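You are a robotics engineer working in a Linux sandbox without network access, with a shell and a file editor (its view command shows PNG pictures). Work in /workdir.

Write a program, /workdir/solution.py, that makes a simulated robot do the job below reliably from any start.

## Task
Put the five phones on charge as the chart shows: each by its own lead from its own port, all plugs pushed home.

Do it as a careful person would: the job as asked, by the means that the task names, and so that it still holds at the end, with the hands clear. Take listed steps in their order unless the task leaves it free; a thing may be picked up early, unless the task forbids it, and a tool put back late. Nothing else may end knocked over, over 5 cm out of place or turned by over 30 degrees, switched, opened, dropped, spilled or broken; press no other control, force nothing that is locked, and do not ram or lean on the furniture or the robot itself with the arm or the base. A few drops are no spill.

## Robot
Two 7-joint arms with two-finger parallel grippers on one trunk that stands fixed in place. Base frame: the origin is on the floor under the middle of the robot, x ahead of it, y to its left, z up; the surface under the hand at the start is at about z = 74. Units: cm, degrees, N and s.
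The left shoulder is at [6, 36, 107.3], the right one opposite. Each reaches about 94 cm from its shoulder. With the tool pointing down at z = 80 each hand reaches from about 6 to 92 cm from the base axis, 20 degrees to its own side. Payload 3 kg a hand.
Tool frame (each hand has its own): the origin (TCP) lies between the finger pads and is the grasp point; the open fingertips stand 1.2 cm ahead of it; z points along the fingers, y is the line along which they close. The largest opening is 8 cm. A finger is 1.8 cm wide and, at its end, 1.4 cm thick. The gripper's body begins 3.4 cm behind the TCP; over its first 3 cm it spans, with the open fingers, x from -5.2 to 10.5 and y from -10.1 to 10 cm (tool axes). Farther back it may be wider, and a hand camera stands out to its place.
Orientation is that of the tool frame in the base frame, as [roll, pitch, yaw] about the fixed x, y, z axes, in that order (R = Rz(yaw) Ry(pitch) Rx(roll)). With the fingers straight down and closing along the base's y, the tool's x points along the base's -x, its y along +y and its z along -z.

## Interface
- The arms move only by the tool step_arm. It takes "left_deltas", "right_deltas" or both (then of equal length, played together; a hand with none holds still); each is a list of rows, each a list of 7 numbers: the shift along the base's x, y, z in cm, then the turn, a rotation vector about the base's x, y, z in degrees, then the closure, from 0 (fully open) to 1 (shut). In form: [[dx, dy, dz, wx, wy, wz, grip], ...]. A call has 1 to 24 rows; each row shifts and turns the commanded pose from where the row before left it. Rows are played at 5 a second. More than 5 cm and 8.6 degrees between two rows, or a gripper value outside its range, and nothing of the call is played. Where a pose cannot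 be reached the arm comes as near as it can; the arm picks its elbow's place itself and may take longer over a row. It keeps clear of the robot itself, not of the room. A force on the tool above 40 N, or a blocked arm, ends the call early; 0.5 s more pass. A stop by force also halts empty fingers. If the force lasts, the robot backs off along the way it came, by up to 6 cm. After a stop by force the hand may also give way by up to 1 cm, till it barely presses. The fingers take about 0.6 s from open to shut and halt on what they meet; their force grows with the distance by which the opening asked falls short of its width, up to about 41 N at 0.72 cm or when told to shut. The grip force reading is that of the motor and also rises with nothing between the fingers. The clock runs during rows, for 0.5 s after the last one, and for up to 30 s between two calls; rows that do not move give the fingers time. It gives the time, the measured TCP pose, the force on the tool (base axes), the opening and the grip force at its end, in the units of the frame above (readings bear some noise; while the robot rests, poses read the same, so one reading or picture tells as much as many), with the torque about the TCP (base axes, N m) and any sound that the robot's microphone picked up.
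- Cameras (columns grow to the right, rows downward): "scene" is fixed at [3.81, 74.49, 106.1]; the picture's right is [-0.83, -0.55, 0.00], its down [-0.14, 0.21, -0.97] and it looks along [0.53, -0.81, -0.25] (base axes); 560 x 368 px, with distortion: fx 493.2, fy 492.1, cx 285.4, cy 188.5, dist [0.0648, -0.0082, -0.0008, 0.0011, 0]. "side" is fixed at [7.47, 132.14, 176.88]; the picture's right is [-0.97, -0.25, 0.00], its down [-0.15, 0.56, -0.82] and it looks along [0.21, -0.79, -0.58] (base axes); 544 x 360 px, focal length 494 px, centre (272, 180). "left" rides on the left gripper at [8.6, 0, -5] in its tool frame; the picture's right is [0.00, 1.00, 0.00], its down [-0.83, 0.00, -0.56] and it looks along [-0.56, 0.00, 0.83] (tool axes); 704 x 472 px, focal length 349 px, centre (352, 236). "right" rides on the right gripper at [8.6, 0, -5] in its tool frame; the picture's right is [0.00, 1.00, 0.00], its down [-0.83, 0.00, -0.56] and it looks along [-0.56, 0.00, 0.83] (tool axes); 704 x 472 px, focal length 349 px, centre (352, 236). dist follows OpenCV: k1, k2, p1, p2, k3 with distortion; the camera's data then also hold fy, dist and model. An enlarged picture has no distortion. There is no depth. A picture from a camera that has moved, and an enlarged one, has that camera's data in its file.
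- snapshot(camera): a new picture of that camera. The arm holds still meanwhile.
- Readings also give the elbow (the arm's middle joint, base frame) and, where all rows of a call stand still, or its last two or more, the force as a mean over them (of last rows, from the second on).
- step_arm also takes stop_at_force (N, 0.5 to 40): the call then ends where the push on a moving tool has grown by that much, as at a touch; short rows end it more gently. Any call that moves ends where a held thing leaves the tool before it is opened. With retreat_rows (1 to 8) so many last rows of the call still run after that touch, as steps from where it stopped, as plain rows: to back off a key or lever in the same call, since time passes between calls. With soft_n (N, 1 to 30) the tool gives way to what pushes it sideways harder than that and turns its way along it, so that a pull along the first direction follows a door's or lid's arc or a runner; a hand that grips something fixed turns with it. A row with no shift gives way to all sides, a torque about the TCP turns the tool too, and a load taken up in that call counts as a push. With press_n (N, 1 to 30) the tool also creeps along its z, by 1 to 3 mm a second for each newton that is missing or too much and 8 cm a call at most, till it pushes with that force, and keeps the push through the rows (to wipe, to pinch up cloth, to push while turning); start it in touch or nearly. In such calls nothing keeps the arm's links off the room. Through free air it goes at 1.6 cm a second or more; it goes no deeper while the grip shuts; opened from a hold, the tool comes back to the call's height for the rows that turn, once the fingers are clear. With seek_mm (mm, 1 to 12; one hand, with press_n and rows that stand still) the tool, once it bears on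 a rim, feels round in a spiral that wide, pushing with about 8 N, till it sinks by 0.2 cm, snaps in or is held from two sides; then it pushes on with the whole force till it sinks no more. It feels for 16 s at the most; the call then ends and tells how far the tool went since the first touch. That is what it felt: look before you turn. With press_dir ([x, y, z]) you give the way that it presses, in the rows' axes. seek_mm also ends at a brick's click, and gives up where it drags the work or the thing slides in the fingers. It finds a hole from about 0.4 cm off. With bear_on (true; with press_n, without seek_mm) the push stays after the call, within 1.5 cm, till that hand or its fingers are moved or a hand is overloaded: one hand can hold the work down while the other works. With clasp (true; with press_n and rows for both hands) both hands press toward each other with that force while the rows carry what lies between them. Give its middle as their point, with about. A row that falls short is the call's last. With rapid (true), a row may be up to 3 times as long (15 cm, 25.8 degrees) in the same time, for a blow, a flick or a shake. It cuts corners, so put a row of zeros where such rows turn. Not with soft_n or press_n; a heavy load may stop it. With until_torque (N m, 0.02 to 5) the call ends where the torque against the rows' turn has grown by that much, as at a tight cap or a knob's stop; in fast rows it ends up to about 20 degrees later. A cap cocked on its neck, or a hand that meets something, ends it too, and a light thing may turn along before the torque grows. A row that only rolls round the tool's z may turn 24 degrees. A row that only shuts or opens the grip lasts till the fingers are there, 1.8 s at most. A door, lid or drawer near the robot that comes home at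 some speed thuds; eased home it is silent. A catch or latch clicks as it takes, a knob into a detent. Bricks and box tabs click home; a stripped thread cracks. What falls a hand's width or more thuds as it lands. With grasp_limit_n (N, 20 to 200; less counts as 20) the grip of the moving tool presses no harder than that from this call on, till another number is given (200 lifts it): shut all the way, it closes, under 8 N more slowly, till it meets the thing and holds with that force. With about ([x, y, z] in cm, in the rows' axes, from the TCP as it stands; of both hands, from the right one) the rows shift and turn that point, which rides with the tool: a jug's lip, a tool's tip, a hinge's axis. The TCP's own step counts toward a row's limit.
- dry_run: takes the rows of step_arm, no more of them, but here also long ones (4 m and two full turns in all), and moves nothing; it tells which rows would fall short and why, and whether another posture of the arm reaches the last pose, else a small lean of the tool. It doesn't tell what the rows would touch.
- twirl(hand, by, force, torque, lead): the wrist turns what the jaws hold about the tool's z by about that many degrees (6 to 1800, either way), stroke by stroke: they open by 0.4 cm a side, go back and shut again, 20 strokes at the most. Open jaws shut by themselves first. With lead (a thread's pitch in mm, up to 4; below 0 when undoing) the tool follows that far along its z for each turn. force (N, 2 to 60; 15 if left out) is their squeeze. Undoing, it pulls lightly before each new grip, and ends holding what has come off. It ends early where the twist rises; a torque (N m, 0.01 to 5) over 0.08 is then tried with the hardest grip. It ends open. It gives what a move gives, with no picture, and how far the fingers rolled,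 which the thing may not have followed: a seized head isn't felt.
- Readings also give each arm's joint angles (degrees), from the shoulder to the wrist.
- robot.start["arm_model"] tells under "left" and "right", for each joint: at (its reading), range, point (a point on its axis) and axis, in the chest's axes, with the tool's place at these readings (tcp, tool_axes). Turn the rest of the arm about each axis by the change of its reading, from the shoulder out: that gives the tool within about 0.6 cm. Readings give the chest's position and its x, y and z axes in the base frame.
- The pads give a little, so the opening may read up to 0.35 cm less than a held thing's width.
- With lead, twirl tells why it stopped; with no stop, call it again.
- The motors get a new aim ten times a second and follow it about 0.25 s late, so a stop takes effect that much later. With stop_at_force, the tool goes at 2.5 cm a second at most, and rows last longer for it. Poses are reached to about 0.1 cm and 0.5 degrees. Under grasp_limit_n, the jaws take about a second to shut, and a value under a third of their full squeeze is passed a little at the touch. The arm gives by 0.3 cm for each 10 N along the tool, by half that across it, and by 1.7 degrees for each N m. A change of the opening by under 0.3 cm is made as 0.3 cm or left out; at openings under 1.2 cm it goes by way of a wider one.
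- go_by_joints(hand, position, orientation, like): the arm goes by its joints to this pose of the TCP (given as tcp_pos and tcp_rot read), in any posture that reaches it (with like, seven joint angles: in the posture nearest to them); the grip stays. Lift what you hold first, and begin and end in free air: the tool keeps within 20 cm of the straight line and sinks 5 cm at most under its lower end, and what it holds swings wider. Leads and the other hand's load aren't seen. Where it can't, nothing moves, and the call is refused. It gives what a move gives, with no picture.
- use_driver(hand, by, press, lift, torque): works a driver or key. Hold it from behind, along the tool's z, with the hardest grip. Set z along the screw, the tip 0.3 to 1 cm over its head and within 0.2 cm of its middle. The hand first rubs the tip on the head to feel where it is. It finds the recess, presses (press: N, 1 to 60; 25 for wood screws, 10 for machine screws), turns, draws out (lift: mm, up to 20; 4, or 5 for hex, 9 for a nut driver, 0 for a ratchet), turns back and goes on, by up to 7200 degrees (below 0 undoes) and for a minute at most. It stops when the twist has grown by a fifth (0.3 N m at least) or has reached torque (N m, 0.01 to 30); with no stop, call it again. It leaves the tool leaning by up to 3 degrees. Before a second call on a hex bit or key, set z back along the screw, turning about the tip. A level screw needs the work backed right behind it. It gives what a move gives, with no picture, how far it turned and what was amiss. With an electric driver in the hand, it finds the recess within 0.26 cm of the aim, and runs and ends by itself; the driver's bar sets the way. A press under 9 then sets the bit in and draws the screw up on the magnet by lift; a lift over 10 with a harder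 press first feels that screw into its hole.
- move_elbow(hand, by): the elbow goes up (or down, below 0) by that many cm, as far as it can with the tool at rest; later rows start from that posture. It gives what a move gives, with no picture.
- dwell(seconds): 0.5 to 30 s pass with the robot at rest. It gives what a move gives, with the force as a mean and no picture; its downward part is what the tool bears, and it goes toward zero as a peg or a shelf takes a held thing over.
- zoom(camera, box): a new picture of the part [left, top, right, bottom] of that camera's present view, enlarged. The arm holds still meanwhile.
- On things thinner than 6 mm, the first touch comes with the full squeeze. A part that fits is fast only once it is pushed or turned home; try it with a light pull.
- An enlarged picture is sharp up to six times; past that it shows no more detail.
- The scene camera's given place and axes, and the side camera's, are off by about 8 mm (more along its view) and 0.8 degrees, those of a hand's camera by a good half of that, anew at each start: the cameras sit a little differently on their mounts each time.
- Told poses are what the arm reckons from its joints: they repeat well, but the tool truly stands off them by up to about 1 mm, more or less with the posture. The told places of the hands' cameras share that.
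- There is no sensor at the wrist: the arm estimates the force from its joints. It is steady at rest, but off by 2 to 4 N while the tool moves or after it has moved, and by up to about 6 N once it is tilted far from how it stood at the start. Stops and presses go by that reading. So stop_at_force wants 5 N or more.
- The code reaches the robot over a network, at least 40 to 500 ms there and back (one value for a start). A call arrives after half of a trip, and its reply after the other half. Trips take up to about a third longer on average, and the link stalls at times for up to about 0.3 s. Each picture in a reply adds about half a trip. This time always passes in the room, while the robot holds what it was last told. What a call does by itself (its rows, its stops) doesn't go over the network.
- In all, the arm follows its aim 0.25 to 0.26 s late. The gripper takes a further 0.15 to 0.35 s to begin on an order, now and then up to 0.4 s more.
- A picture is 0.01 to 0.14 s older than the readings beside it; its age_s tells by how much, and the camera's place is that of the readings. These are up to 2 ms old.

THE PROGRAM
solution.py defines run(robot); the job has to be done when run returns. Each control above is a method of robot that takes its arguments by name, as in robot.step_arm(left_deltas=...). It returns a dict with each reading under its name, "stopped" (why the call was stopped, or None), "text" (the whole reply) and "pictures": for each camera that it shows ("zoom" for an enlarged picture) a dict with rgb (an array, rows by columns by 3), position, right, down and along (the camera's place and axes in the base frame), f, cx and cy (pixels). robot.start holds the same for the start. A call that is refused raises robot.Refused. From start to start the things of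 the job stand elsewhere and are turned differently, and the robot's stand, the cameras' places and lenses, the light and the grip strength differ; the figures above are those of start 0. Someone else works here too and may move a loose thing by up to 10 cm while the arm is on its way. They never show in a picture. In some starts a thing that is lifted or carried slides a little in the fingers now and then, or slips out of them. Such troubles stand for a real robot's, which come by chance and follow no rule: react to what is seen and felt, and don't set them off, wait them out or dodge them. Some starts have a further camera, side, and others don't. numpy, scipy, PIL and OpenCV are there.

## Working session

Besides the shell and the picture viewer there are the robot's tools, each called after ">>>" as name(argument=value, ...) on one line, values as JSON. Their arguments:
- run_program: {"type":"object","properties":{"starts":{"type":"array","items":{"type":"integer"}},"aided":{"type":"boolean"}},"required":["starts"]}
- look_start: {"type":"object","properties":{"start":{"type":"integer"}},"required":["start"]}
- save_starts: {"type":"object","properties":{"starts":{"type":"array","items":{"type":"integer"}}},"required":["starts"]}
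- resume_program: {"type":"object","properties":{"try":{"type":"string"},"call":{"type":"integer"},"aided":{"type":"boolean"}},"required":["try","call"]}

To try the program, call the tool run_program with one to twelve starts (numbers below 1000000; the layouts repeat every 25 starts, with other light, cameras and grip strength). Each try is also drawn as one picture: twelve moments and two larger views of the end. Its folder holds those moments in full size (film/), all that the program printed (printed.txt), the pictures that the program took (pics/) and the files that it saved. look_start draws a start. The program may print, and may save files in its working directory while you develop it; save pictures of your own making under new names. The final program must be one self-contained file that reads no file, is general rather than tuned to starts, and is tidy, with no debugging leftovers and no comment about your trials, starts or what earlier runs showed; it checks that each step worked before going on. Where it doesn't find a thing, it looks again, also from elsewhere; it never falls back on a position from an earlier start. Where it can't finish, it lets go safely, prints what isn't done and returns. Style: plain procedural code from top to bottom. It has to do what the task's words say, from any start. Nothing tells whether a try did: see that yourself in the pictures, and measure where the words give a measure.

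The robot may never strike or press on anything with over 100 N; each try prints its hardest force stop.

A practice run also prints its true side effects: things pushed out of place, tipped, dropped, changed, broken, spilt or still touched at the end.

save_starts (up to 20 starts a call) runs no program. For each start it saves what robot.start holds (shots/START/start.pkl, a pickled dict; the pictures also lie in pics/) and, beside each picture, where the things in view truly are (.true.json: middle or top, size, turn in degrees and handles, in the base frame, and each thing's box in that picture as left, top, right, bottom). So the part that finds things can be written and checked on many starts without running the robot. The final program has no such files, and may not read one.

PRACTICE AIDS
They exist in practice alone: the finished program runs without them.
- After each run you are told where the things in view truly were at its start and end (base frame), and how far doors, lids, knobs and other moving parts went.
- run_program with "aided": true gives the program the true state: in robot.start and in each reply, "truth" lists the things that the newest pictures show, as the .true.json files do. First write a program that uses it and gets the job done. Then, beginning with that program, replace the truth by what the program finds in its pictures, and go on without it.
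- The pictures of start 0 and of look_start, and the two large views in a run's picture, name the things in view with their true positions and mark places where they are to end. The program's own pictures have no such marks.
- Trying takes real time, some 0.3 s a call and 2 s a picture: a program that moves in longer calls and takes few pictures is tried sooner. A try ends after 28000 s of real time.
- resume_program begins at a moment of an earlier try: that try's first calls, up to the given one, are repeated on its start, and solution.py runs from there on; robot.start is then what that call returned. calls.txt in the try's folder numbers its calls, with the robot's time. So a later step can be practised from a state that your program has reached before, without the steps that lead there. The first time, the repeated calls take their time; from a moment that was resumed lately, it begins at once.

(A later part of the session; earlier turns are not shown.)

View /workdir/view/a.png

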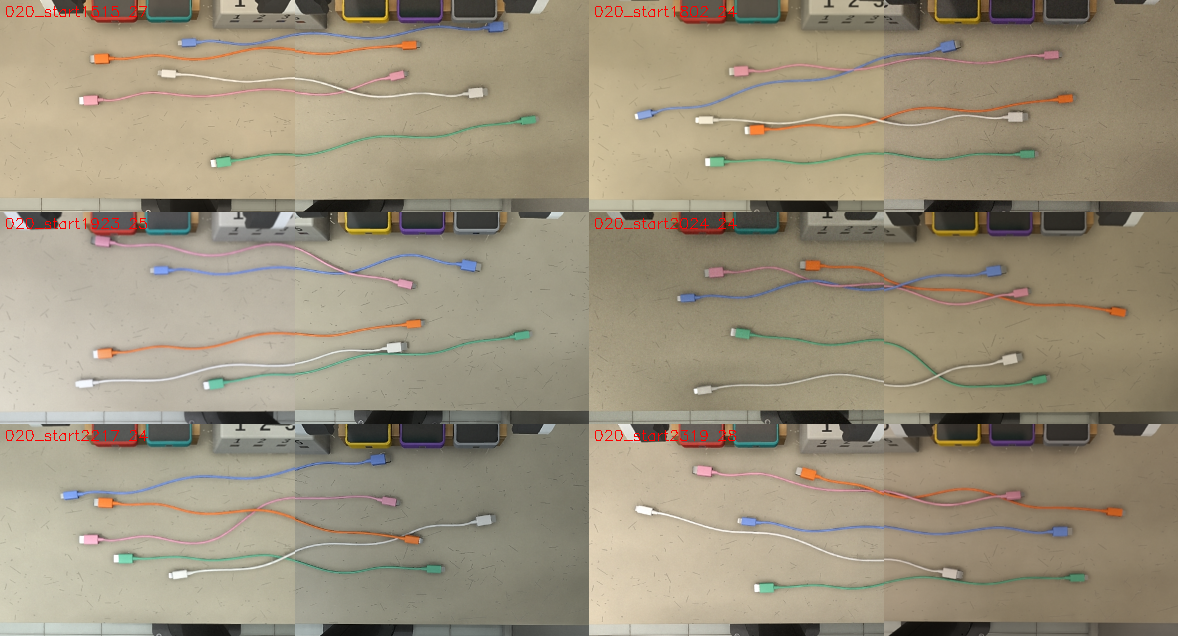

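```bash
cd /workdir; ls -d runs/* | tr '\n' ' '; echo; for d in runs/020_* runs/018_*; do echo $d $(stat -c %y $d/printed.txt | cut -c12-19) $(cat $d/printed.txt | tail -1); done; python3 sumry.py 'runs/01[3-7]_*' 2>&1 | cut -c1-420
```

```text
runs/003_start0 runs/004_start0 runs/005_start0 runs/006_start0 runs/007_start101 runs/007_start1015 runs/007_start1121 runs/007_start1224 runs/007_start202 runs/007_start303 runs/007_start404 runs/007_start506 runs/007_start608 runs/007_start710 runs/007_start812 runs/007_start913 runs/008_start5 runs/008_start9 runs/009_start30 runs/009_start31 runs/009_start32 runs/009_start34 runs/009_start39 runs/009_start47 runs/010_start30 runs/010_start32 runs/010_start34 runs/010_start39 runs/011_start39 runs/012_start59 runs/013_start59 runs/014_start59 runs/015_start59 runs/016_start59 runs/018_start1200 runs/018_start1301 runs/018_start1412 runs/018_start1515 runs/018_start1616 runs/018_start1721 runs/018_start1802 runs/018_start1923 runs/018_start2024 runs/018_start2114 runs/019_start2024 runs/020_start1515 runs/020_start1802 runs/020_start1923 runs/020_start2024 runs/020_start2217 runs/020_start2319 runs/021_start1923 runs/022_start2319 
runs/020_start1515 22:50:42 seated 8 turns 35 t 464.5 real 622
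runs/020_start1802 22:59:14 seated 10 turns 28 t 977.1 real 1135
runs/020_start1923 22:57:07 seated 10 turns 26 t 867.7 real 984
runs/020_start2024 23:00:29 seated 8 turns 34 t 1086.6 real 1210
runs/020_start2217 23:26:07 seated 9 turns 38 t 2007.1 real 2744
runs/020_start2319 22:54:13 seated 9 turns 23 t 846.6 real 806
runs/018_start1200 21:52:12 seated 10 turns 16 t 456.6 real 814
runs/018_start1301 21:53:14 seated 10 turns 17 t 490.0 real 876
runs/018_start1412 21:55:09 seated 10 turns 19 t 557.4 real 935
runs/018_start1515 22:22:15 seated 6 turns 60 t 1468.2 real 2617
runs/018_start1616 21:54:08 seated 10 turns 18 t 544.2 real 876
runs/018_start1721 21:52:30 seated 10 turns 13 t 496.2 real 804
runs/018_start1802 22:07:46 seated 8 turns 46 t 1088.3 real 1748
runs/018_start1923 21:53:54 seated 8 turns 34 t 675.0 real 891
runs/018_start2024 21:51:51 seated 8 turns 34 t 534.5 real 764
runs/018_start2114 21:51:37 seated 10 turns 15 t 441.6 real 755
013_start59 seated 0 t 435 grip  !tt!
014_start59 seated 0 t 320 grip  =-<pop>-=---
015_start59 seated - t 320 grip  
016_start59 seated 10 t 402 grip 29.2  gFl@28:h+ oFl@50:hh+ pFl@76:hh+ bOl@102:hh+ wOl@127:hh+ bFl@153:h+ wFl@175:h+ pOr@197:hh-# gOr@223:hh+ oOr@248:hh+
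```

```bash
cd /workdir; python3 ov0.py last 'runs/018_start1200' 'runs/018_start1301' 'runs/018_start1412' 'runs/018_start1616' 'runs/018_start1721' 'runs/018_start2114' runs/020_start1802 runs/020_start1923; python3 -c "import mujoco" 
```

```text
(no output)
```

View /workdir/view/a.png

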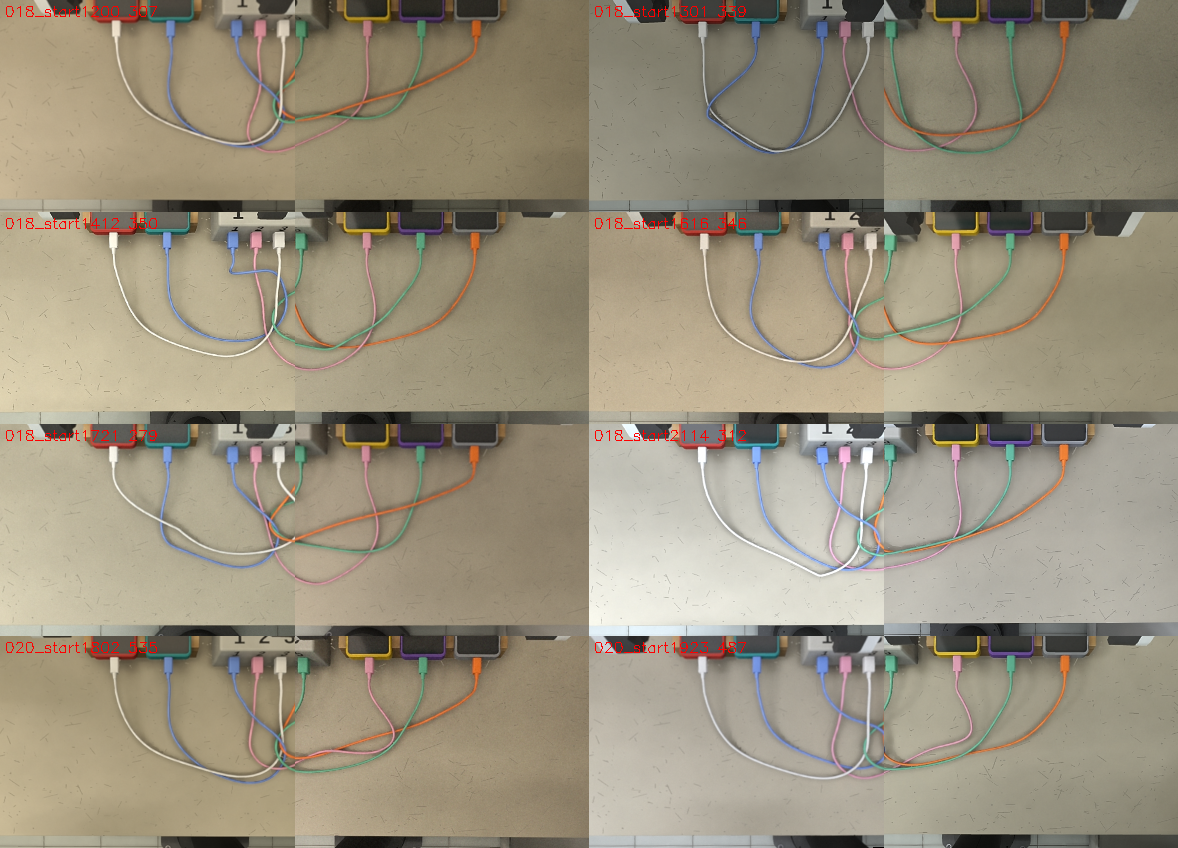

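```bash
cd /workdir; cat an6.py; python3 an6.py 'runs/018_*' 'runs/020_*' 2>&1 | cut -c1-250 | head -40; grep -n "" runs/020_start2024/log.txt | sed -n '/\[339 /,/\[409 /p' | cut -c1-200 | head -60
```

```text
import glob,pickle,numpy as np,sys
for D in sorted(sum((glob.glob(a) for a in sys.argv[1:]),[])):
    first={}; worst={}
    for f in sorted(glob.glob(D+'/p*.pkl')):
        p=pickle.load(open(f,'rb'))
        for n,t in p['truth'].items():
            if 'plug' in n or 'lead' in n: continue
            c=np.array(t['centre']); first.setdefault(n,c); d=c-first[n]
            if np.linalg.norm(d)>max(0.25,np.linalg.norm(worst.get(n,(0,0))[0])): worst[n]=(d.round(1),f[-12:-4])
    print(D[5:],len(first),worst)
018_start1200 5 {}
018_start1301 5 {'teal cased phone': (array([-0.5,  0.1,  0. ]), '206_left')}
018_start1412 5 {}
018_start1515 5 {}
018_start1616 5 {}
018_start1721 5 {}
018_start1802 5 {}
018_start1923 5 {}
018_start2024 5 {}
018_start2114 5 {}
020_start1515 5 {}
020_start1802 5 {}
020_start1923 5 {'yellow cased phone': (array([-2.8,  0. ,  0.4]), '331_left')}
020_start2024 5 {'purple cased phone': (array([-0.3,  0. ,  0. ]), '431_left')}
020_start2217 5 {'teal cased phone': (array([-11.2,   0.1,  -0.8]), '315_left')}
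020_start2319 6 {}
136:[339 606] overview seated 6 o(-4,12,73,1.8) g(-24,-29,-90,1.4) o(-12,-39,-82,1.2) p(-12,-23,-49,1.0)
137:[339 606] TURN ('pink', 'oval') right try 1 True
138:[346 618]    lower [-11.78 -23.1    1.3  -48.     0.     0.  ] left 0.20
139:[347 619]    width 0.72
140:[350 623]    width 0.0
141:[353 633]    FLATTEN True
142:[357 638] overview seated 6 o(-4,12,74,1.8) g(-24,-29,-90,1.4) p(-11,-24,-63,1.4) o(-12,-39,-82,1.2)
143:[357 638] TURN ('pink', 'oval') right try 2 True
144:[363 651]    lower [-10.38 -23.57   1.3  -63.     0.     0.  ] left 0.05
145:[364 652]    width 1.22
146:[365 652]    fit [ 0.46  0.   -0.74  1.5  25.  ] [(([ 0.39, -0.07, -0.8 ]), 0)]
147:[365 652]    held None 25.0
148:[368 657]    width 0.0
149:[371 667]    FLATTEN True
150:[375 672] overview seated 6 o(-4,12,73,1.8) p(-12,-25,-69,1.4) g(-24,-29,-90,1.4) o(-12,-39,-80,1.2)
151:[375 672] TURN ('pink', 'oval') right try 3 True
152:[382 684]    lower [-12.15 -24.42   1.3  -69.     0.     0.  ] left 0.27
153:[383 686]    width 1.22
154:[384 686]    fit [ 0.34 -0.03 -0.84 -0.5  25.  ] [(([ 0.51, -0.06, -1.02]), 0)]
155:[384 686]    held None 24.6
156:[387 690]    width 0.0
157:[390 701]    FLATTEN True
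158:[394 706] overview seated 6 o(-4,13,72,1.8) g(-24,-29,-90,1.4) p(-11,-24,-75,1.4) o(-12,-39,-82,1.4)
159:[394 706] DRAG pink oval [-11.4  -24.47   0.6 ]
160:[394 706]    hold ('right', 'pinch', array([-12.78, -18.75,   1.2 , -80.56,   0.  ,   0.  ]))
161:[400 718]    lower [-12.78 -18.75   1.05 -80.56   0.     0.  ] left 0.43
162:[402 720]    width 0.32
163:[402 720]    place [ -9.91 -20.5    0.6 ]
164:[409 734] overview seated 6 o(-4,12,72,1.8) g(-24,-29,-88,1.4) p(-10,-22,-58,1.4) o(-12,-39,-86,1.4)
```

```bash
cd /workdir; cat pk.py mont.py; ls runs/020_start2024/ | grep -E "^p(3[3-9]|4[7-9]|5)" | tr '\n' ' '
```

```text
import sys,pickle,cv2
from mont import mont
out,cols,sc=sys.argv[1],int(sys.argv[2]),float(sys.argv[3])
ims=[]
for f in sys.argv[4:]:
    im=pickle.load(open(f,'rb'))['rgb'][:,:,::-1].copy(); cv2.putText(im,f[-34:-4],(4,16),0,0.5,(0,0,255),1); ims.append(im)
cv2.imwrite(out,mont(ims,cols,sc))
import sys, pickle, numpy as np, cv2
def mont(ims, cols, scale=1):
    h=max(i.shape[0] for i in ims); w=max(i.shape[1] for i in ims)
    rows=(len(ims)+cols-1)//cols
    M=np.zeros((rows*h,cols*w,3),np.uint8)
    for k,i in enumerate(ims):
        M[(k//cols)*h:(k//cols)*h+i.shape[0],(k%cols)*w:(k%cols)*w+i.shape[1]]=i
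    if scale!=1: M=cv2.resize(M,None,fx=scale,fy=scale,interpolation=cv2.INTER_AREA if scale<1 else cv2.INTER_CUBIC)
    return M
if __name__=='__main__':
    out=sys.argv[1]; cols=int(sys.argv[2]); sc=float(sys.argv[3])
    ims=[cv2.imread(f) for f in sys.argv[4:]]
    cv2.imwrite(out,mont(ims,cols,sc))
p338_left.pkl p339_right.pkl p342_right.pkl p356_left.pkl p357_right.pkl p360_right.pkl p365_right.pkl p374_left.pkl p375_right.pkl p378_right.pkl p384_right.pkl p393_left.pkl p394_right.pkl p470_right.pkl p473_right.pkl p487_left.pkl p488_right.pkl p491_right.pkl p505_left.pkl p506_right.pkl p521_left.pkl p522_right.pkl p525_right.pkl p539_left.pkl p540_right.pkl p543_right.pkl p557_left.pkl p558_right.pkl p574_left.pkl p575_right.pkl p578_left.pkl p592_left.pkl p593_right.pkl p596_left.pkl 
```

```bash
cd /workdir; D=runs/020_start2024; python3 pk.py view/a.png 3 0.62 $D/p342_right.pkl $D/p360_right.pkl $D/p365_right.pkl $D/p378_right.pkl $D/p384_right.pkl $D/p473_right.pkl $D/p491_right.pkl $D/p525_right.pkl $D/p543_right.pkl; sed -n '/^\[470 /,$p' $D/log.txt | cut -c1-170 | grep -v overview | head -50; grep -n "" runs/020_start1923/log.txt | sed -n '/\[292 /,/\[366 /p' | cut -c1-150 | head -40
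```

```text
[470 839] TURN ('pink', 'oval') right try 5 True
[477 851]    lower [-12.35 -22.14   1.3  -53.     0.     0.  ] left 0.28
[478 852]    width 0.72
[481 856]    width 0.0
[484 865]    FLATTEN True
[488 870] TURN ('pink', 'oval') right try 6 True
[495 881]    lower [-12.73 -22.44   1.3  -60.     0.     0.  ] left 0.28
[496 882]    width 0.72
[499 886]    width 0.0
[502 896]    FLATTEN True
[506 901] DRAG pink oval [-12.49 -22.69   0.6 ]
[506 901]    hold ('right', 'pinch', array([-14.42, -20.01,   1.2 , -54.92,   0.  ,   0.  ]))
[512 912]    lower [-14.42 -20.01   1.05 -54.92   0.     0.  ] left 0.53
[514 915]    width 0.2
[514 915]    place [-19.41 -19.5    0.6 ]
[522 932] TURN ('pink', 'oval') right try 8 True
[529 944]    lower [-12.98 -23.06   1.3  -62.     0.     0.  ] left 0.25
[530 945]    width 0.72
[533 949]    width 0.0
[536 958]    FLATTEN True
[540 964] TURN ('pink', 'oval') right try 9 True
[547 976]    lower [-12.75 -22.99   1.3  -59.     0.     0.  ] left 0.27
[548 977]    width 0.72
[551 980]    width 0.0
[554 990]    FLATTEN True
[558 995] DRAG pink oval [-13.08 -23.26   0.6 ]
[558 995]    hold ('right', 'pinch', array([-14.55, -20.66,   1.2 , -59.71,   0.  ,   0.  ]))
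[564 1006]    lower [-14.55 -20.66   1.05 -59.71   0.     0.  ] left 0.54
[566 1009]    width 0.32
[566 1009]    place [-18.91 -20.5    0.6 ]
[573 1023]       RAISED right [13.11, -42.71, 138.5] [12.59, -41.51, 138.79]
[575 1024] TURN ('pink', 'oval') left try 11 True
[576 1024]       STOPPED stopped in row 5 (right hand): the arm was blocked (forearm on something outside); the com ['approach', 'park'] [-1.3, -0.9, -1.0] [0.3, 1.1, 1.4
[582 1036]    lower [-20.64 -23.13   1.3  -89.     0.     0.  ] left 0.02
[583 1037]    width 0.72
[586 1040]    width 0.0
[589 1050]    FLATTEN True
[593 1055] TURN ('pink', 'oval') left try 12 True
[594 1055]       STOPPED stopped in row 5 (right hand): the arm was blocked (forearm on something outside); the com ['approach', 'park'] [0.0, -0.3, -1.4] [-0.7, 1.9, 2.1
[600 1067]    lower [-21.54 -23.12   1.3  -91.     0.     0.  ] left -0.03
[601 1068]    width 0.72
[604 1072]    width 0.0
[607 1082]    FLATTEN True
129:[292 528] overview seated 7 g(-18,-29,-79,1.4) o(-12,-31,-71,1.2) p(-16,-20,-147,1.4)
130:[292 528] TURN ('pink', 'oval') left try 2 True
131:[299 543]    lower [ -16.04  -20.33    1.3  -146.      0.      0.  ] left 0.26
132:[300 545]    width 1.2
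133:[301 545]    fit [-0.03 -0.02 -0.54  4.5   5.  ] [(([ 0.09,  0.04, -0.8 ]), 2)]
134:[301 545]    held None 29.6
135:[304 551]    width 0.0
136:[307 561]    FLATTEN True
137:[311 569] overview seated 7 g(-18,-29,-79,1.4) o(-12,-31,-70,1.2) p(-15,-23,-135,1.4)
138:[311 569] TURN ('pink', 'oval') left try 3 True
139:[318 586]    lower [ -14.93  -22.95    1.3  -132.      0.      0.  ] left 0.27
140:[319 588]    width 1.19
141:[320 588]    fit [ 0.04 -0.01 -0.61 -0.5   5.  ] [(([ 0.23,  0.08, -0.81]), 0)]
142:[320 588]    held (array([ 0.19, -0.01, -0.8 , -0.5 ]), -0.19) 29.8
143:[325 596]    fit [ 0.09 -0.01 -0.55 -2.    5.  ] [(([ 0.25, -0.05, -0.76]), 0)]
144:[325 596]    socket [0.04 0.16] 3.2
145:[325 596]    aim [-0.03  0.02 -0.03  1.91]
146:[327 604]    push 20 False [ 0.57 -0.02 -0.03] 1.19
147:[328 608]    push 30 False [ 0.91 -0.04 -0.24] 1.22
148:[333 611]    fit [ 0.29  0.03 -0.64 -7.5   0.  ] [(([-0.  , -0.03, -0.81]), 7)]
149:[333 611]    socket [-0.02 -0.35] 1.8
150:[333 611]    aim [-0.29 -0.08 -0.05  7.46]
151:[335 620]    push 20 False [ 1.07 -0.01  0.15] 1.22
152:[336 624]    push 30 False [ 1.24 -0.    0.03] 1.22
153:[341 627]    fit [-0.07 -0.02 -0.49 -7.    0.  ] [(([-0.12,  0.02, -0.83]), 10)]
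154:[341 627]    socket [ 0.04 -0.26] 1.8
155:[341 627]    aim [ 0.08  0.02 -0.16  6.91]
156:[343 635]    push 20 False [ 0.88 -0.06 -0.31] 1.22
157:[344 639]    push 30 False [ 0.99 -0.1  -0.39] 1.22
158:[349 643]    fit [-0.07 -0.   -0.53 -6.5   0.  ] [(([-0.21, -0.01, -0.83]), 12)]
159:[349 643]    socket [ 0.13 -0.13] 1.8
160:[349 643]    aim [ 0.08  0.13 -0.09  6.44]
161:[351 650]    push 20 False [ 0.75 -0.04  0.12] 1.22
162:[352 654]    push 30 False [ 1.2   0.02 -0.43] 1.23
163:[357 658]    fit [  1.2    0.03  -0.47 -17.5    0.  ] [(([-0.43, -0.05, -0.86]), 31)]
164:[357 658]    AIM none
165:[357 658]    place [-13.31 -14.     0.6 ]
166:[357 658]    LAY [-13.31 -14.     0.6 ] -42
167:[366 674] overview seated 7 g(-19,-28,-67,1.4) o(-13,-29,-53,1.4) p(-13,-15,-20,1.4)
```

View /workdir/view/a.png

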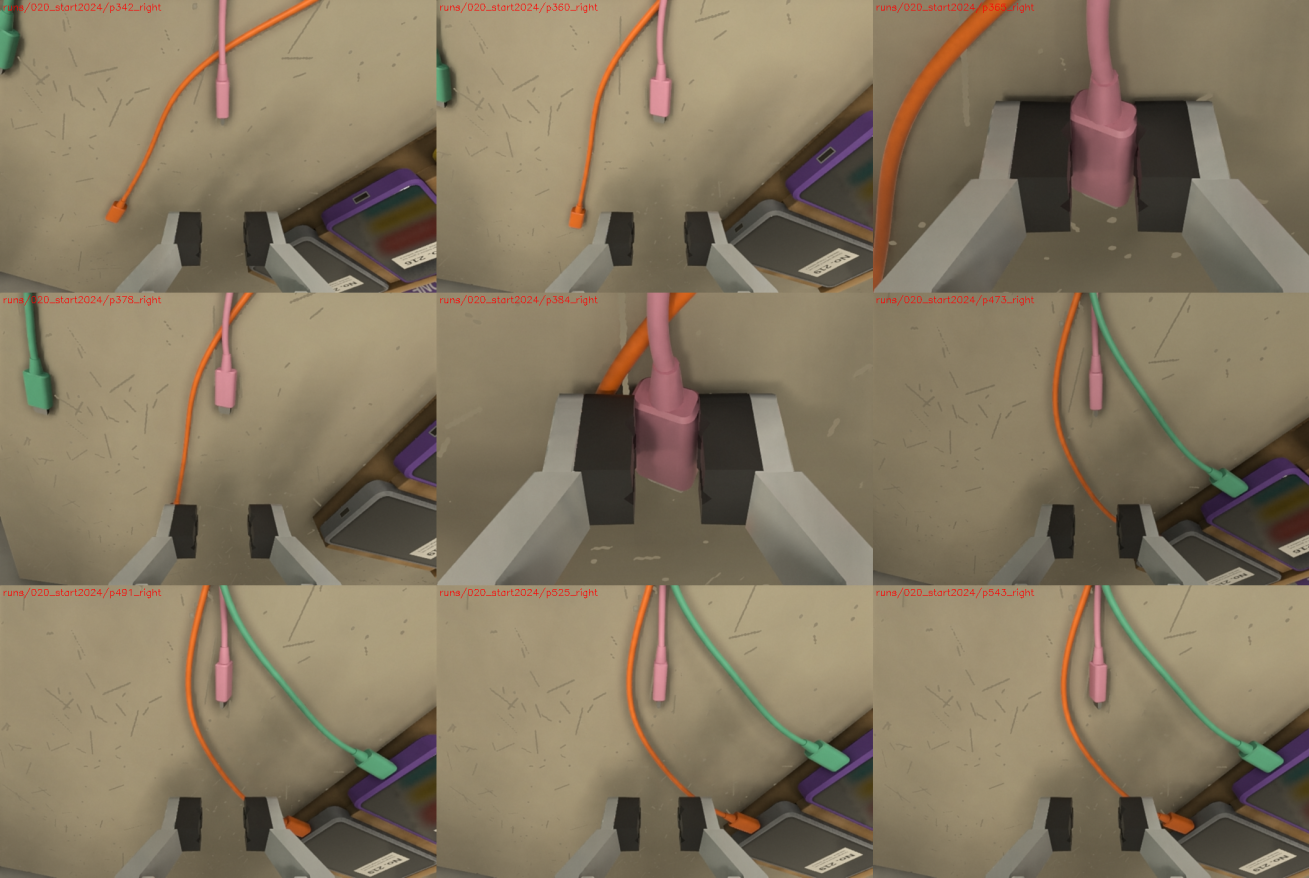

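```bash
cd /workdir; cp -r src src_v020; cat > e1.py <<'E'
from ed import sub, subfn
B,E,F,G,D,A='src/b_motion.py','src/e_survey.py','src/f_handle.py','src/g_run.py','src/d_leads.py','src/a_head.py'
subfn(B,'move_both','''
def swing(job, hand, pose):
    """Takes a hand through free air to pose, with its elbow upright and so off the walls; True if it got there."""
    toward = bearing(from_shoulder(hand, pose))
    upright = [-SIDE[hand] * toward, 0.0, 0.0, 130.0, 0.0, 50.0, SIDE[hand] * float(pose[3] - toward)]
    try:
        job.reading = job.robot.go_by_joints(hand=hand, position=pose[:3].tolist(), like=upright,
                                             orientation=hand_turn(*pose[3:]).as_euler("xyz", degrees=True).tolist())
    except job.robot.Refused:
        return move(job, hand, pose)
    return stands_at(job, hand, pose)
''')
subfn(E,'park','''
def park(job, hand):
    """Takes a hand up and aside, so that the other one has the whole table."""
    swing(job, hand, pose_at([50.0, SIDE[hand] * max(32.0, SIDE[hand] * job.middle + 30), TABLE + 52]))
''')
subfn(E,'look_from','''
def look_from(job, poses):
    """Takes the hands to their poses, the lower one first; gives their pictures from there."""
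    for hand in sorted(poses, key=lambda hand: hand_pose(job, hand)[2]):
        swing(job, hand, poses[hand])
    return [picture(job, hand) for hand in poses]
''')
sub(E,'''        move_both(job, {hand: camera_over([job.front - 20 + shift, job.middle + (22 + shift) * SIDE[hand], TABLE + 28])
                        for hand in missing})
        for hand in missing:
''','''        for hand in missing:
            swing(job, hand, camera_over([job.front - 20 + shift, job.middle + (22 + shift) * SIDE[hand], TABLE + 28]))
''')
sub(E,'''        missing = [hand for hand in HANDS if not job.mount[hand].any()]
        if not missing:
            return
        for hand in missing:
''','''        for hand in [hand for hand in HANDS if not job.mount[hand].any()]:
''')
sub(E,'''    note_phones(job, find_phones(pics))
    wanted''','''    job.resting = find_phones(pics)
    note_phones(job, job.resting)
    wanted''')
subfn(E,'overview','''
def overview(job):
    """Checks the phones and the seated plugs; gives a map of the table before them, with the loose plugs on it."""
    pics = look_from(job, overview_poses(job))
    shifts = {name: place - job.resting[name] for name, place in find_phones(pics).items() if name in job.resting}
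    drawn_out = {name: -x for name, (x, y, _) in shifts.items() if -13 < x < -0.55 and abs(y) < 1.0}
    for end in job.snapped:
        shares = [share for share in (seated_share(job, pic, end) for pic in pics) if share is not None]
        if shares and max(shares) < 0.3:
            job.seated.discard(end)
        elif shares and max(shares) > 0.6:
            job.seated.add(end)
    view = top_view(job, pics, [job.edge, job.middle - 54], [job.front + 3, job.middle + 54], 0.1)
    view.plugs, view.drawn_out = find_plugs(view), drawn_out
    return view
''')
sub(D,'def top_view(job, pics, low, high, step):','def top_view(job, pics, low, high, step, height=0.6):')
sub(D,'grid_points(xs, ys, TABLE + 0.6)','grid_points(xs, ys, TABLE + height)')
sub(A,'PINCH_OPENING, LIGHT_PINCH = 1.7, 0.18','PINCH_OPENING, LIGHT_PINCH = 1.4, 0.18')

subfn(F,'foreign','''
def foreign(view, lead, points):
    """Share of the given points that leads other than this one cover; with no lead, that any lead covers."""
    return np.mean(np.max([read_map(view, share, points) for name, share in view.shares.items() if name != lead],
                          axis=0) > 0.55)
''')
subfn(F,'cable_hold','''
def by_own_socket(job, lead, place):
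    """Whether place lies where a lead comes down from one of its sockets, so that a pull there would reach it."""
    offsets = [place - job.sockets[end] for end in job.seated if end[0] == lead]
    return any(x > -12 and abs(y) < 5 for x, y, _ in offsets)


def hook_end(job, place):
    """x to which a cable is hooked from place: far enough for the gripper's body to clear the charger."""
    return min(place[0] - 5, job.front - (14 if abs(place[1] - job.ports[:, 1].mean()) < 17 else 9))


def cable_options(job, view, lead, place, yaw):
    """The ways to get at a cable at one place, as (cost, way, pose, opening): pinched, or hooked from behind."""
    along, half = np.linspace(-1.05, 1.05, 11), PINCH_OPENING / 2
    soles = np.linspace(half - 0.1, half + FINGER[0][1] + 0.1, 12)
    crowd = (150 * foreign(view, None, laid_out(place, yaw, along, np.r_[soles, -soles]))
             + 40 * foreign(view, lead, laid_out(place, yaw, along, np.linspace(-half, half, 9))))
    options = [(crowd + abs(turn) / 60, "pinch", raised(pose_at(place, turn), TABLE + TIP), PINCH_OPENING)
               for turn in (yaw, wrap(yaw + 180))]
    if place[0] > job.front - 10.5 and abs(heading(yaw)[1]) > 0.7:
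        swept = laid_out(place, 180, np.arange(0, place[0] - hook_end(job, place), 0.2), [-1.0, 1.0])
        caught = any(read_map(view, view.shares[name], swept).max() > 0.55 for name, _ in job.seated if name != lead)
        for beyond in (1.3, 0.9, 0.6, 0.35):
            heel = np.array([place[0] + beyond, place[1], TABLE])
            crowd = 100 * foreign(view, None, laid_out(heel, 0, np.linspace(-0.3, 0.9, 9), np.linspace(-1.5, 1.5, 21)))
            pose = pose_at(heel - hand_turn(0, HOOK_PITCH).apply([0.9, 0, TIP]), 0, HOOK_PITCH)
            options.append((crowd + 15 * caught + 5 - 2 * beyond, "hook", pose, 0.0))
    return options


def cable_hold(job, view, lead, near, hands=HANDS):
    """The best way for one of the hands to get at a lead's cable close to the point near; or None."""
    options = []
    for place, yaw in cable_spots(view, lead):
        distance = np.linalg.norm(place - near)
        if distance < 30 and not by_own_socket(job, lead, place):
            tried = sum(np.linalg.norm(place - spot) < 1.5 for spot in job.missed)
            detour = distance + 4 * tried + job.chance.uniform(0, 1)
            options += [(detour + cost, place, *rest) for cost, *rest in cable_options(job, view, lead, place, yaw)]
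    for _, place, way, pose, opening in sorted(options, key=lambda option: option[0]):
        able = [hand for hand in hands_for(pose) if hand in hands and within_reach(job, hand, pose)]
        if able and clearance(job, pose, opening) > 0.15 and not touches_plugs(view.plugs, pose, opening):
            return SimpleNamespace(hand=able[0], place=place, way=way, pose=pose, opening=opening)
    return None
''')
subfn(F,'rank','''
def rank(job, end):
    """Order of work, which keeps seated leads off loose plugs and from being wound round one another."""
    phone = job.sockets[end[0], "oval"][1] - job.ports[:, 1].mean()
    if end[1] == "oval":
        return (2 if phone > 0 else 3) + abs(phone) / 200
    return (1 if phone > 0 else 0) - np.sign(phone) * (job.sockets[end][1] - job.ports[:, 1].mean()) / 100


def too_close(job, end, plug):
    """Whether the phones, the charger or the plugs that go in before it will keep a hand from this plug."""
    before = {other for other in job.sockets if rank(job, other) < rank(job, end)}
    pose = raised(pose_at(plug.place - GRIP_BACK * heading(plug.yaw), plug.yaw), TABLE + TIP + 0.1)
    return clearance(job, pose, plug.width + 0.6, before) < 0.45
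''')
sub(F,'def clearance(job, pose, opening):','def clearance(job, pose, opening, also_seated=()):')
sub(F,'for end in job.seated])\n    turn','for end in {*job.seated, *also_seated}])\n    turn')
sub(F,'''    score -= 9 * ((points[..., 0] > job.front - 6) | (points[..., 0] < job.edge + 5))
''','''    score -= 9 * ((points[..., 0] > job.front - 6) | (points[..., 0] < job.edge + 5))
    score -= 5 * ((points[..., 0] > job.front - 12) & (np.abs(points[..., 1] - job.ports[:, 1].mean()) < 17))
''')
subfn(F,'approach','''
def approach(job, hand, pose, opening):
    """Parks the other hand and brings this one from above to pose; True if it got there."""
    park(job, HANDS[hand == "left"])
    job.closure[hand] = 1.0 - opening / FULL_OPENING
    return swing(job, hand, raised(pose, TABLE + 17)) and move(job, hand, pose, pace=3.0)


def close_look(job, hand, pose, opening, height):
    """A fine map of the table about pose, at that height, from a hand that then stands above it; or None."""
    look = raised(pose_at(pose[:3] + 4.0 * heading(pose[3]), pose[3]), TABLE + 8.6)
    look[0] = min(look[0], job.front + 2)
    if not approach(job, hand, kept_in_reach(hand, look), opening):
        return None
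    close = top_view(job, [picture(job, hand)], pose[:2] - 8, pose[:2] + 8, 0.05, height)
    close.plugs = find_plugs(close)
    return close
''')
subfn(F,'draw_pinched','''
def draw_pinched(job, view, end, near, hand, start):
    """Slides a pinched cable a little along itself, then lifts it over to free table."""
    lead_by = (start[:3] - near) * [1, 1, 0]
    length = np.linalg.norm(lead_by)
    away = 4.0 * lead_by / length
    place = clear_place(job, view, end, near + away, hand, lead_by)
    trailing = 0.5 * max(length - 4, 0) * heading(bearing(place - near))
    drawn = raised(start + np.r_[min(away[0], 0), away[1], 0, 0, 0, 0], start[2] + 0.7)
    goal = raised(pose_at(place + lead_by + trailing, start[3]), start[2] + 0.7)
    for pose in (drawn, goal):
        pose[0] = np.clip(pose[0], job.edge + 3, max(job.front - 6, start[0]))
    way = [drawn, raised(0.7 * drawn + 0.3 * goal, start[2] + 2.5), raised(goal, start[2] + 2.5), goal]
    way = [pose for pose in kept_in_reach(hand, way) if clearance(job, pose, PINCH_OPENING) > 0.15]
    for socket in (job.sockets[other] for other in job.seated if other[0] == end[0]):
        slack = max(np.linalg.norm(start[:3] - socket) + 1, 42 - 1.3 * length)
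        way = [pose for pose in way if np.linalg.norm(pose[:3] - socket) < slack]
    move(job, hand, raised(start, drawn[2]), *way, pace=0.5, stop_at_force=9)
''')
subfn(F,'drag_cable','''
def drag_cable(job, view, end, near):
    """Draws a lead, by its cable, toward free table, so that the plug at near can be taken."""
    rough = cable_hold(job, view, end[0], near)
    if rough is None:
        return None
    hand = rough.hand
    close = close_look(job, hand, rough.pose, rough.opening, CABLE / 2)
    hold = close and cable_hold(job, close, end[0], near, [hand])
    job.missed.append((hold or rough).place)
    if hold is None:
        return withdraw(job, hand)
    job.closure[hand] = 1.0 - hold.opening / FULL_OPENING
    if lower(job, hand, hold.pose - [0, 0, 0.15, 0, 0, 0]) < 0.8:
        start = raised(hold.pose, hand_pose(job, hand)[2] + 0.06)
        if hold.way == "hook":
            goal = np.r_[start[0] + hook_end(job, hold.place) - hold.place[0], start[1:]]
            move(job, hand, start, kept_in_reach(hand, goal), pace=0.5, stop_at_force=15)
        elif move(job, hand, start) and set_opening(job, hand, LIGHT_PINCH) < 0.55:
            draw_pinched(job, view, end, near, hand, start)
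    if hold.way == "pinch":
        set_opening(job, hand, hold.opening)
    return withdraw(job, hand)


def push_phone_back(job, name, drawn_out):
    """Slides a phone that its lead has drawn out back into its rack, with a finger on each side of its socket."""
    home = pose_at(job.phones[name] + [-0.9, 0, 0.5])
    behind = home - [drawn_out + 1.2, 0, 0, 0, 0, 0]
    hand = max(hands_for(home), key=lambda hand: within_reach(job, hand, home))
    job.pushed_back += 1
    if approach(job, hand, raised(behind, TABLE + 9), 2.6) and move(job, hand, behind, pace=0.5, stop_at_force=8):
        move(job, hand, home + [0.3, 0, 0, 0, 0, 0], pace=0.2, stop_at_force=12)
        shift(job, hand, [-0.8, 0, 0], 0.5)
    withdraw(job, hand)
''')
sub(F,'''    look = pose_at([*(hold.pose[:3] + 4.0 * heading(hold.pose[3]))[:2], TABLE + 8.6], hold.pose[3])
    if not approach(job, hand, kept_in_reach(hand, look), hold.opening):
        job.hemmed_in.add(end)
        return withdraw(job, hand)
    close = top_view(job, [picture(job, hand)], plug.place - 7, plug.place + 7, 0.05)
    close.plugs = find_plugs(close)
''','''    close = close_look(job, hand, hold.pose, hold.opening, 0.6)
    if close is None:
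        job.hemmed_in.add(end)
        return withdraw(job, hand)
''')
sub(F,'''    move(job, hand, ready + [-0.6, 0, 0.5, 0, 0, 0], pace=1.5)
    first = picture(job, hand, held=True)
    move(job, hand, ready, pace=1.5)
    pic = picture(job, hand, held=True)
''','''    pics = [picture(job, hand, held=True) for pose in (ready + [-0.6, 0, 0.5, 0, 0, 0], ready)
            if move(job, hand, pose, pace=1.5)]
    if len(pics) < 2:
        return None
    first, pic = pics
''')
sub(F,'''        move(job, hand, touch + [-0.45, aside, rise, 0, 0, 0], pace=1.0)
''','''        if not move(job, hand, touch + [-0.45, aside, rise, 0, 0, 0], pace=1.0):
            return False
''')
sub(F,'''hand_pose(job, hand)[0], 0, 0], 0.5)
    return False''','''hand_pose(job, hand)[0], 0, 0], 0.5)
    job.tries[end] += 2
    return False''')
subfn(G,'choose_end','''
def choose_end(job, view, plugs):
    """The end to work on, and whether it may go in yet. Plugs that lie too close to the phones or the charger come
    first, and so does one on which the next cable would lie."""
    waiting = [end for end in job.sockets if end not in job.seated and job.tries[end] < TRIES]
    waiting.sort(key=lambda end: rank(job, end) + 0.4 * max(job.tries[end] - 6, 0))
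    first = waiting[0]
    for end in waiting:
        near = None if end in plugs else stray_point(job, view, end[0])
        tucked = too_close(job, end, plugs[end]) if end in plugs else near is not None and near[0] > job.front - 3
        if tucked and job.tries[end] < 5:
            return end, end == first
    if first[1] == "oval" and first in plugs:
        for end in waiting[1:]:
            if end in plugs and job.tries[end] < 5 and in_wake(job, first, plugs[end].place):
                return end, outward_of(job, end, plugs[first].place) < -8
    return first, True
''')
sub(G,'choose_end(job, plugs)\n    job.tries','choose_end(job, view, plugs)\n    job.tries')
sub(G,'hemmed_in=set(), drops','hemmed_in=set(), missed=[], pushed_back=0,\n                          drops')
subfn(G,'work','''
def work(job):
    while True:
        view = overview(job)
        if view.drawn_out and job.pushed_back < TRIES:
            push_phone_back(job, *view.drawn_out.popitem())
        elif any(end not in job.seated and job.tries[end] < TRIES for end in job.sockets):
            next_step(job, view)
        else:
            return
''')
sub('dev.py',"""            r=f(**k); DEV.calls+=1
""","""            try: r=f(**k)
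            except s.Refused as e: say('      REFUSED',n,str(e)[:150]); DEV.calls+=1; raise
            DEV.calls+=1
""")
sub('dev.py',"job.snapped=getattr(job,'snapped',set(job.seated))","job.missed=getattr(job,'missed',[]); job.pushed_back=0; job.resting=getattr(job,'resting',{})")
sub('dev.py',"hook('flatten'","hook('push_phone_back',before=lambda job,name,d: say('PUSHBACK',name,round(d,1)))\nhook('flatten'")
sub('dev.py',"hook('cable_hold',after=lambda r,*a: say('   hold',r and (r.hand,r.way,rel(r.pose))))","hook('cable_hold',after=lambda r,*a: say('   hold' if len(a)>4 or r is None else '   rough',r and (r.hand,r.way,rel(r.pose)[[0,1,3]],round(float(np.linalg.norm(r.place-a[3])),1))))")
sub('sumry.py',"        elif x.startswith('push')","        elif x.startswith('PUSHBACK'): out.append(f' PB({x[9:]})')\n        elif x.startswith('REFUSED'): out.append('R')\n        elif x.startswith('lower') and out and out[-1] in('hook','pinch'): out[-1]=out[-1][0]+'k'*(out[-1]=='hook')+('_' if float(x.split()[-1])<0.36 else '~')\n        elif x.startswith('push')")
sub('t2.py',"print(n,choose_end(job,plugs))","job.missed=[]; print(n,choose_end(job,view,plugs))")
sub('t2.py',"print('  ',end,","print('  ',end,'CLOSE'*bool(too_close(job,end,p)),")
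E
python3 e1.py && python3 build.py dev && python3 t2.py runs/020_start2319 28 && python3 t2.py runs/020_start1515 27 && python3 t2.py runs/020_start2024 24
```

```text
1397 lines
28 (('orange', 'flat'), False)
   ('blue', 'flat')  [ 38.3 -41.7] -88 {'l': None, 'r': np.True_} ('right', 'pinch', array([ 38.1, -38.6, -85.6])) [ 38.7 -41.2] 0.11
   ('blue', 'oval')  [40.  11.2] 86 {'l': np.True_, 'r': np.True_} ('right', 'pinch', array([ 38.4,  -0.7, -86.6])) [34.7 12.3] 0.08
   ('pink', 'oval')  [ 44.4 -33.9] -87 {'l': None, 'r': np.True_} ('right', 'hook', array([ 45.8, -30.2,   0. ])) [ 35.7 -30.7] 0.14
   ('pink', 'flat') CLOSE [48.5 18.7] 81 {'l': None, 'r': None} ('left', 'pinch', array([47.9, 15.1, 84.8])) [45.2 17.3] 0.13
   ('white', 'flat')  [ 31.3 -23. ] -98 {'l': np.True_, 'r': None} ('right', 'pinch', array([ 33. , -15.7,  72.7])) [ 33.2 -23.2] 0.08
   ('white', 'oval')  [41.8 28.9] 79 {'l': np.True_, 'r': np.True_} ('left', 'pinch', array([41.2, 25.5, 77.7])) [38.2 30.3] 0.16
   ('orange', 'flat') CLOSE [48.   1.1] 73 {'l': None, 'r': None} ('right', 'hook', array([48.5, -3. ,  0. ])) [44.7 10.3] 0.22
   ('orange', 'oval')  [ 41.5 -50.8] -96 {'l': None, 'r': np.True_} ('right', 'pinch', array([ 41.9, -47.9,  84. ])) [ 38.2 -50.7] 0.19
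   ('green', 'flat')  [28.9  8.2] 90 {'l': np.False_, 'r': np.True_} ('left', 'pinch', array([ 28.9,   4.7, -87.4])) [28.2  6.3] 0.07
   ('green', 'oval')  [ 30.5 -44.5] -90 {'l': None, 'r': None} ('left', 'pinch', array([ 30.4, -37. , -87.5])) [ 34.7 -19.2] 0.08
27 (('blue', 'flat'), False)
   ('blue', 'oval') CLOSE [49.2  6.2] 94 {'l': None, 'r': None} ('right', 'hook', array([49.7, -2.5,  0. ])) [36.2  5.7] 0.37
   ('blue', 'flat') CLOSE [ 52. -46.] -90 {'l': None, 'r': None} None None 0.27
   ('pink', 'flat')  [39.6 22.8] 90 {'l': np.True_, 'r': np.True_} ('left', 'pinch', array([ 39.5,  19.2, -86.2])) [40.2 20.2] 0.1
   ('pink', 'oval')  [ 43.6 -29.2] -78 {'l': np.True_, 'r': np.True_} ('right', 'pinch', array([ 43. , -26.3, -78.2])) [ 37.2 -29.8] 0.14
   ('white', 'flat')  [ 40.8 -42.5] -83 {'l': None, 'r': np.True_} ('right', 'pinch', array([ 40.3, -38.9, -83.5])) [ 40.2 -42.3] 0.21
   ('white', 'oval') CLOSE [44.   9.7] 88 {'l': np.True_, 'r': np.True_} ('left', 'hook', array([45.5,  6.1,  0. ])) [37.2 11.2] 0.15
   ('orange', 'flat')  [46.6 20.9] 90 {'l': np.True_, 'r': np.True_} ('left', 'pinch', array([ 46.6,  16.6, -84.6])) [44.7 19.2] 0.15
   ('orange', 'oval') CLOSE [ 48.8 -31.3] -88 {'l': None, 'r': None} ('right', 'hook', array([ 49.2, -23.8,   0. ])) [ 37.2 -22.8] 0.15
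   ('green', 'flat')  [29.1  0.4] 97 {'l': np.False_, 'r': np.True_} ('right', 'pinch', array([ 29.6,  -3.2, -80.2])) [30.2 -1.3] 0.07
   ('green', 'oval')  [ 36.2 -51.3] -81 {'l': None, 'r': np.True_} ('right', 'pinch', array([ 35.7, -48.4, -80.5])) [ 36.2 -51.3] 0.07
24 (('orange', 'flat'), False)
   ('blue', 'flat')  [ 46.3 -15.3] -80 {'l': np.True_, 'r': np.True_} ('right', 'pinch', array([ 45.6, -12.1, -81. ])) [ 44.9 -15.1] 0.14
   ('blue', 'oval')  [41.7 36.6] 95 {'l': np.True_, 'r': None} ('left', 'pinch', array([ 42.1,  33.5, -82.7])) [41.9 34.9] 0.12
   ('pink', 'flat')  [46.  31.8] 92 {'l': np.True_, 'r': None} ('left', 'pinch', array([ 46.1,  28.5, -86.7])) [44.9 28.9] 0.12
   ('pink', 'oval')  [ 42.7 -19.9] -81 {'l': np.True_, 'r': np.True_} ('right', 'hook', array([ 43.7, -15.8,   0. ])) [ 44.9 -21.1] 0.16
   ('white', 'flat')  [ 31.4 -18. ] -77 {'l': np.True_, 'r': np.True_} ('right', 'pinch', array([ 30.7, -15.1, -75.4])) [ 31.9 -18.1] 0.08
   ('white', 'oval')  [26.1 34.3] 99 {'l': None, 'r': np.True_} ('right', 'pinch', array([ 26.6,  31.3, 101.5])) [38.9 33.4] 0.07
   ('orange', 'flat') CLOSE [47.3 15.5] 86 {'l': None, 'r': None} ('left', 'hook', array([48.7, 11.7,  0. ])) [38.4 15.9] 0.17
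   ('orange', 'oval')  [ 39.4 -36.3] -99 {'l': None, 'r': np.True_} ('right', 'pinch', array([ 39.9, -33.4,  80.1])) [ 39.4 -36.1] 0.08
   ('green', 'flat')  [35.7 27.3] 82 {'l': np.True_, 'r': np.True_} ('left', 'pinch', array([35.3, 24.3, 82.1])) [35.9 25.4] 0.08
   ('green', 'oval')  [ 28. -23.] -77 {'l': np.True_, 'r': None} ('left', 'pinch', array([ 27.2, -19.7, -79.9])) [ 27.9 -23.1] 0.09
```

```bash
cd /workdir; cat > an8.py <<'E'
import glob,pickle,numpy as np,sys,time
exec(''.join(open(f).read() for f in sorted(glob.glob('src/*.py'))))
np.set_printoptions(precision=1,suppress=True)
for D in sorted(sum((glob.glob(a) for a in sys.argv[1:]),[])):
    ns=sorted(int(f.split('/')[-1][1:-4]) for f in glob.glob(D+'/s[0-9]*.pkl')); base=None; o=[]
    t=time.time()
    for n in ns[:1]+ns[5::5]+ns[-1:]:
        pics=[pickle.load(open(f'{D}/p{n-1:03d}_left.pkl','rb')),pickle.load(open(f'{D}/p{n:03d}_right.pkl','rb'))]
        f=find_phones(pics); base=base or f
        for k in PHONE_TONES:
            if k not in f or k not in base: o.append((n,k,'missing'))
            elif np.abs(f[k]-base[k]).max()>0.25: o.append((n,k,(f[k]-base[k])[:2]))
    print(D[5:],round(time.time()-t),str(o).replace('array',''))
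E
timeout 550 python3 an8.py 'runs/020_*' 'runs/018_start1[23467]*' runs/018_start2114
```

```text
018_start1200 5 [(285, 'teal', ([ 0.2, -0.3]))]
018_start1301 5 [(192, 'teal', ([-0.4,  0. ]))]
018_start1412 5 []
018_start1616 6 []
018_start1721 4 []
018_start2114 6 []
020_start1515 10 []
020_start1802 7 []
020_start1923 8 []
020_start2024 9 [(447, 'purple', ([-0.3,  0. ])), (540, 'purple', ([-0.3,  0. ])), (611, 'purple', ([-0.3,  0. ]))]
020_start2217 10 [(514, 'teal', 'missing'), (798, 'teal', ([-7.7, -0.6])), (897, 'teal', ([-7.7, -0.6])), (1051, 'teal', ([-7.5, -0.3])), (1125, 'teal', ([-7.5, -0.3])), (1288, 'teal', ([-6.8, -0.2]))]
020_start2319 7 []
```

```bash
cd /workdir; python3 - <<'E'
from ed import sub
sub('src/f_handle.py','''    options = []
    for place, yaw in cable_spots(view, lead):
        distance = np.linalg.norm(place - near)
        if distance < 30 and not''','''    options, limit = [], 20 if any(end[0] == lead for end in job.seated) else np.inf
    for place, yaw in cable_spots(view, lead):
        distance = np.linalg.norm(place - near)
        if distance < limit and not''')
E
cat > exp5.py <<'E'
def look(job,hand,tag):
    pic=picture(job,hand,held=True); h=fit_held_plug(pic,pic,'oval'); say(tag,'roll',h[5],'w',job.reading[hand+'_gripper_width'],job.reading[hand+'_gripper_force'],'z',round(hand_pose(job,hand)[2]-TABLE-TIP,2),job.reading[hand+'_force']); return h
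def work(job):
    hand='right'; end=('pink','oval')
    view=overview(job); plug=loose_plugs(job,view)[end]; hold=plug_hold(job,view,plug,hand)
    for short,shear,high in ((0.08,0,0.3),(0.08,0.3,0.3),(0.16,0.3,0.3),(0.02,0.3,0.35)):
        close=close_look(job,hand,hold.pose,hold.opening,0.6)
        plug=[p for p in close.plugs if p.lead=='pink'][0]; hold=plug_hold(job,close,plug,hand)
        job.closure[hand]=1-hold.opening/8
        lower(job,hand,hold.pose); set_opening(job,hand,0.0); h=look(job,hand,'GRIP')
        if job.reading[hand+'_gripper_width']<1.0:
            flatten(job,hand,close,'pink',hold); continue
        set_opening(job,hand,2.0); move(job,hand,raised(hold.pose,TABLE+TIP+high))
        set_opening(job,hand,1.33-short); look(job,hand,'LIGHT')
        p=hand_pose(job,hand); side=np.sign(h[5])*heading(p[3]+90)
        move(job,hand,raised(p+np.r_[shear*side,0,0,0],TABLE+TIP-0.3),pace=0.1,stop_at_force=20); look(job,hand,'PRESSED')
        set_opening(job,hand,0.0); move(job,hand,raised(hand_pose(job,hand),TABLE+TIP+1.0)); look(job,hand,'SHUT')
        move(job,hand,raised(hand_pose(job,hand),TABLE+TIP+0.2)); let_go(job,hand)
    overview(job)
E
python3 build.py resume runs/020_start2024 357 exp5.py
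```

```text
1416 lines
```

>>> resume_program(try="runs/020_start2024", call=357, aided=true)

```text
start 2024: the program ran to its end; ended at 759 s after 93 calls; force stops 0; side effects: none; picture: runs/023_start2024/film.png
truly, at the start (base frame, cm): blue charging lead middle [43.9, 10.4, 74.3]; blue flat plug middle [46.6, -15.6, 74.4], turned -172.0 degrees; blue oval plug middle [41.8, 36.3, 74.4], turned 4.0 degrees; pink charging lead middle [43.9, 5.8, 74.3]; pink flat plug middle [46.1, 31.6, 74.4], turned 4.0 degrees; pink oval plug middle [42.9, -20.0, 74.5], turned -170.0 degrees; white charging lead middle [28.2, 7.5, 74.3]; white flat plug middle [31.7, -18.3, 74.4], turned -168.0 degrees; white oval plug middle [26.3, 33.6, 74.4], turned 8.0 degrees; orange charging lead middle [43.3, -10.5, 74.2]; orange flat plug middle [47.2, 15.4, 74.4], turned -1.0 degrees; orange oval plug middle [39.6, -36.4, 74.4], turned 170.0 degrees; green charging lead middle [31.7, 1.8, 74.2]; green flat plug middle [35.8, 27.2, 74.4], turned -8.0 degrees; green oval plug middle [28.2, -23.1, 74.4], turned -168.0 degrees; teal cased phone middle [58.8, 24.9, 77.2], turned -90.0 degrees
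truly, at the end (base frame, cm): blue charging lead middle [41.2, 14.1, 75.5]; blue flat plug middle [50.3, 14.7, 77.2], turned -90.0 degrees; blue oval plug middle [50.2, 24.9, 77.2], turned -90.0 degrees; pink charging lead middle [40.2, 2.0, 74.7]; pink flat plug middle [50.3, 11.1, 77.2], turned -90.0 degrees; pink oval plug middle [42.2, -20.2, 74.5], turned 28.0 degrees; white charging lead middle [37.9, 20.5, 75.3]; white flat plug middle [50.3, 7.5, 77.2], turned -90.0 degrees; white oval plug middle [50.2, 33.3, 77.2], turned -90.0 degrees; orange charging lead middle [41.1, -9.6, 74.2]; orange flat plug middle [47.4, 15.8, 74.5], turned -14.0 degrees; orange oval plug middle [39.4, -35.3, 74.4], turned -172.0 degrees; green charging lead middle [32.3, -4.4, 74.7]; green flat plug middle [50.3, 0.3, 77.2], turned -90.0 degrees; green oval plug middle [27.9, -25.7, 74.4], turned -178.0 degrees; purple cased phone middle [58.8, -18.3, 77.2], turned -90.0 degrees
seated 6 turns 20 t 758.4 real 286
```

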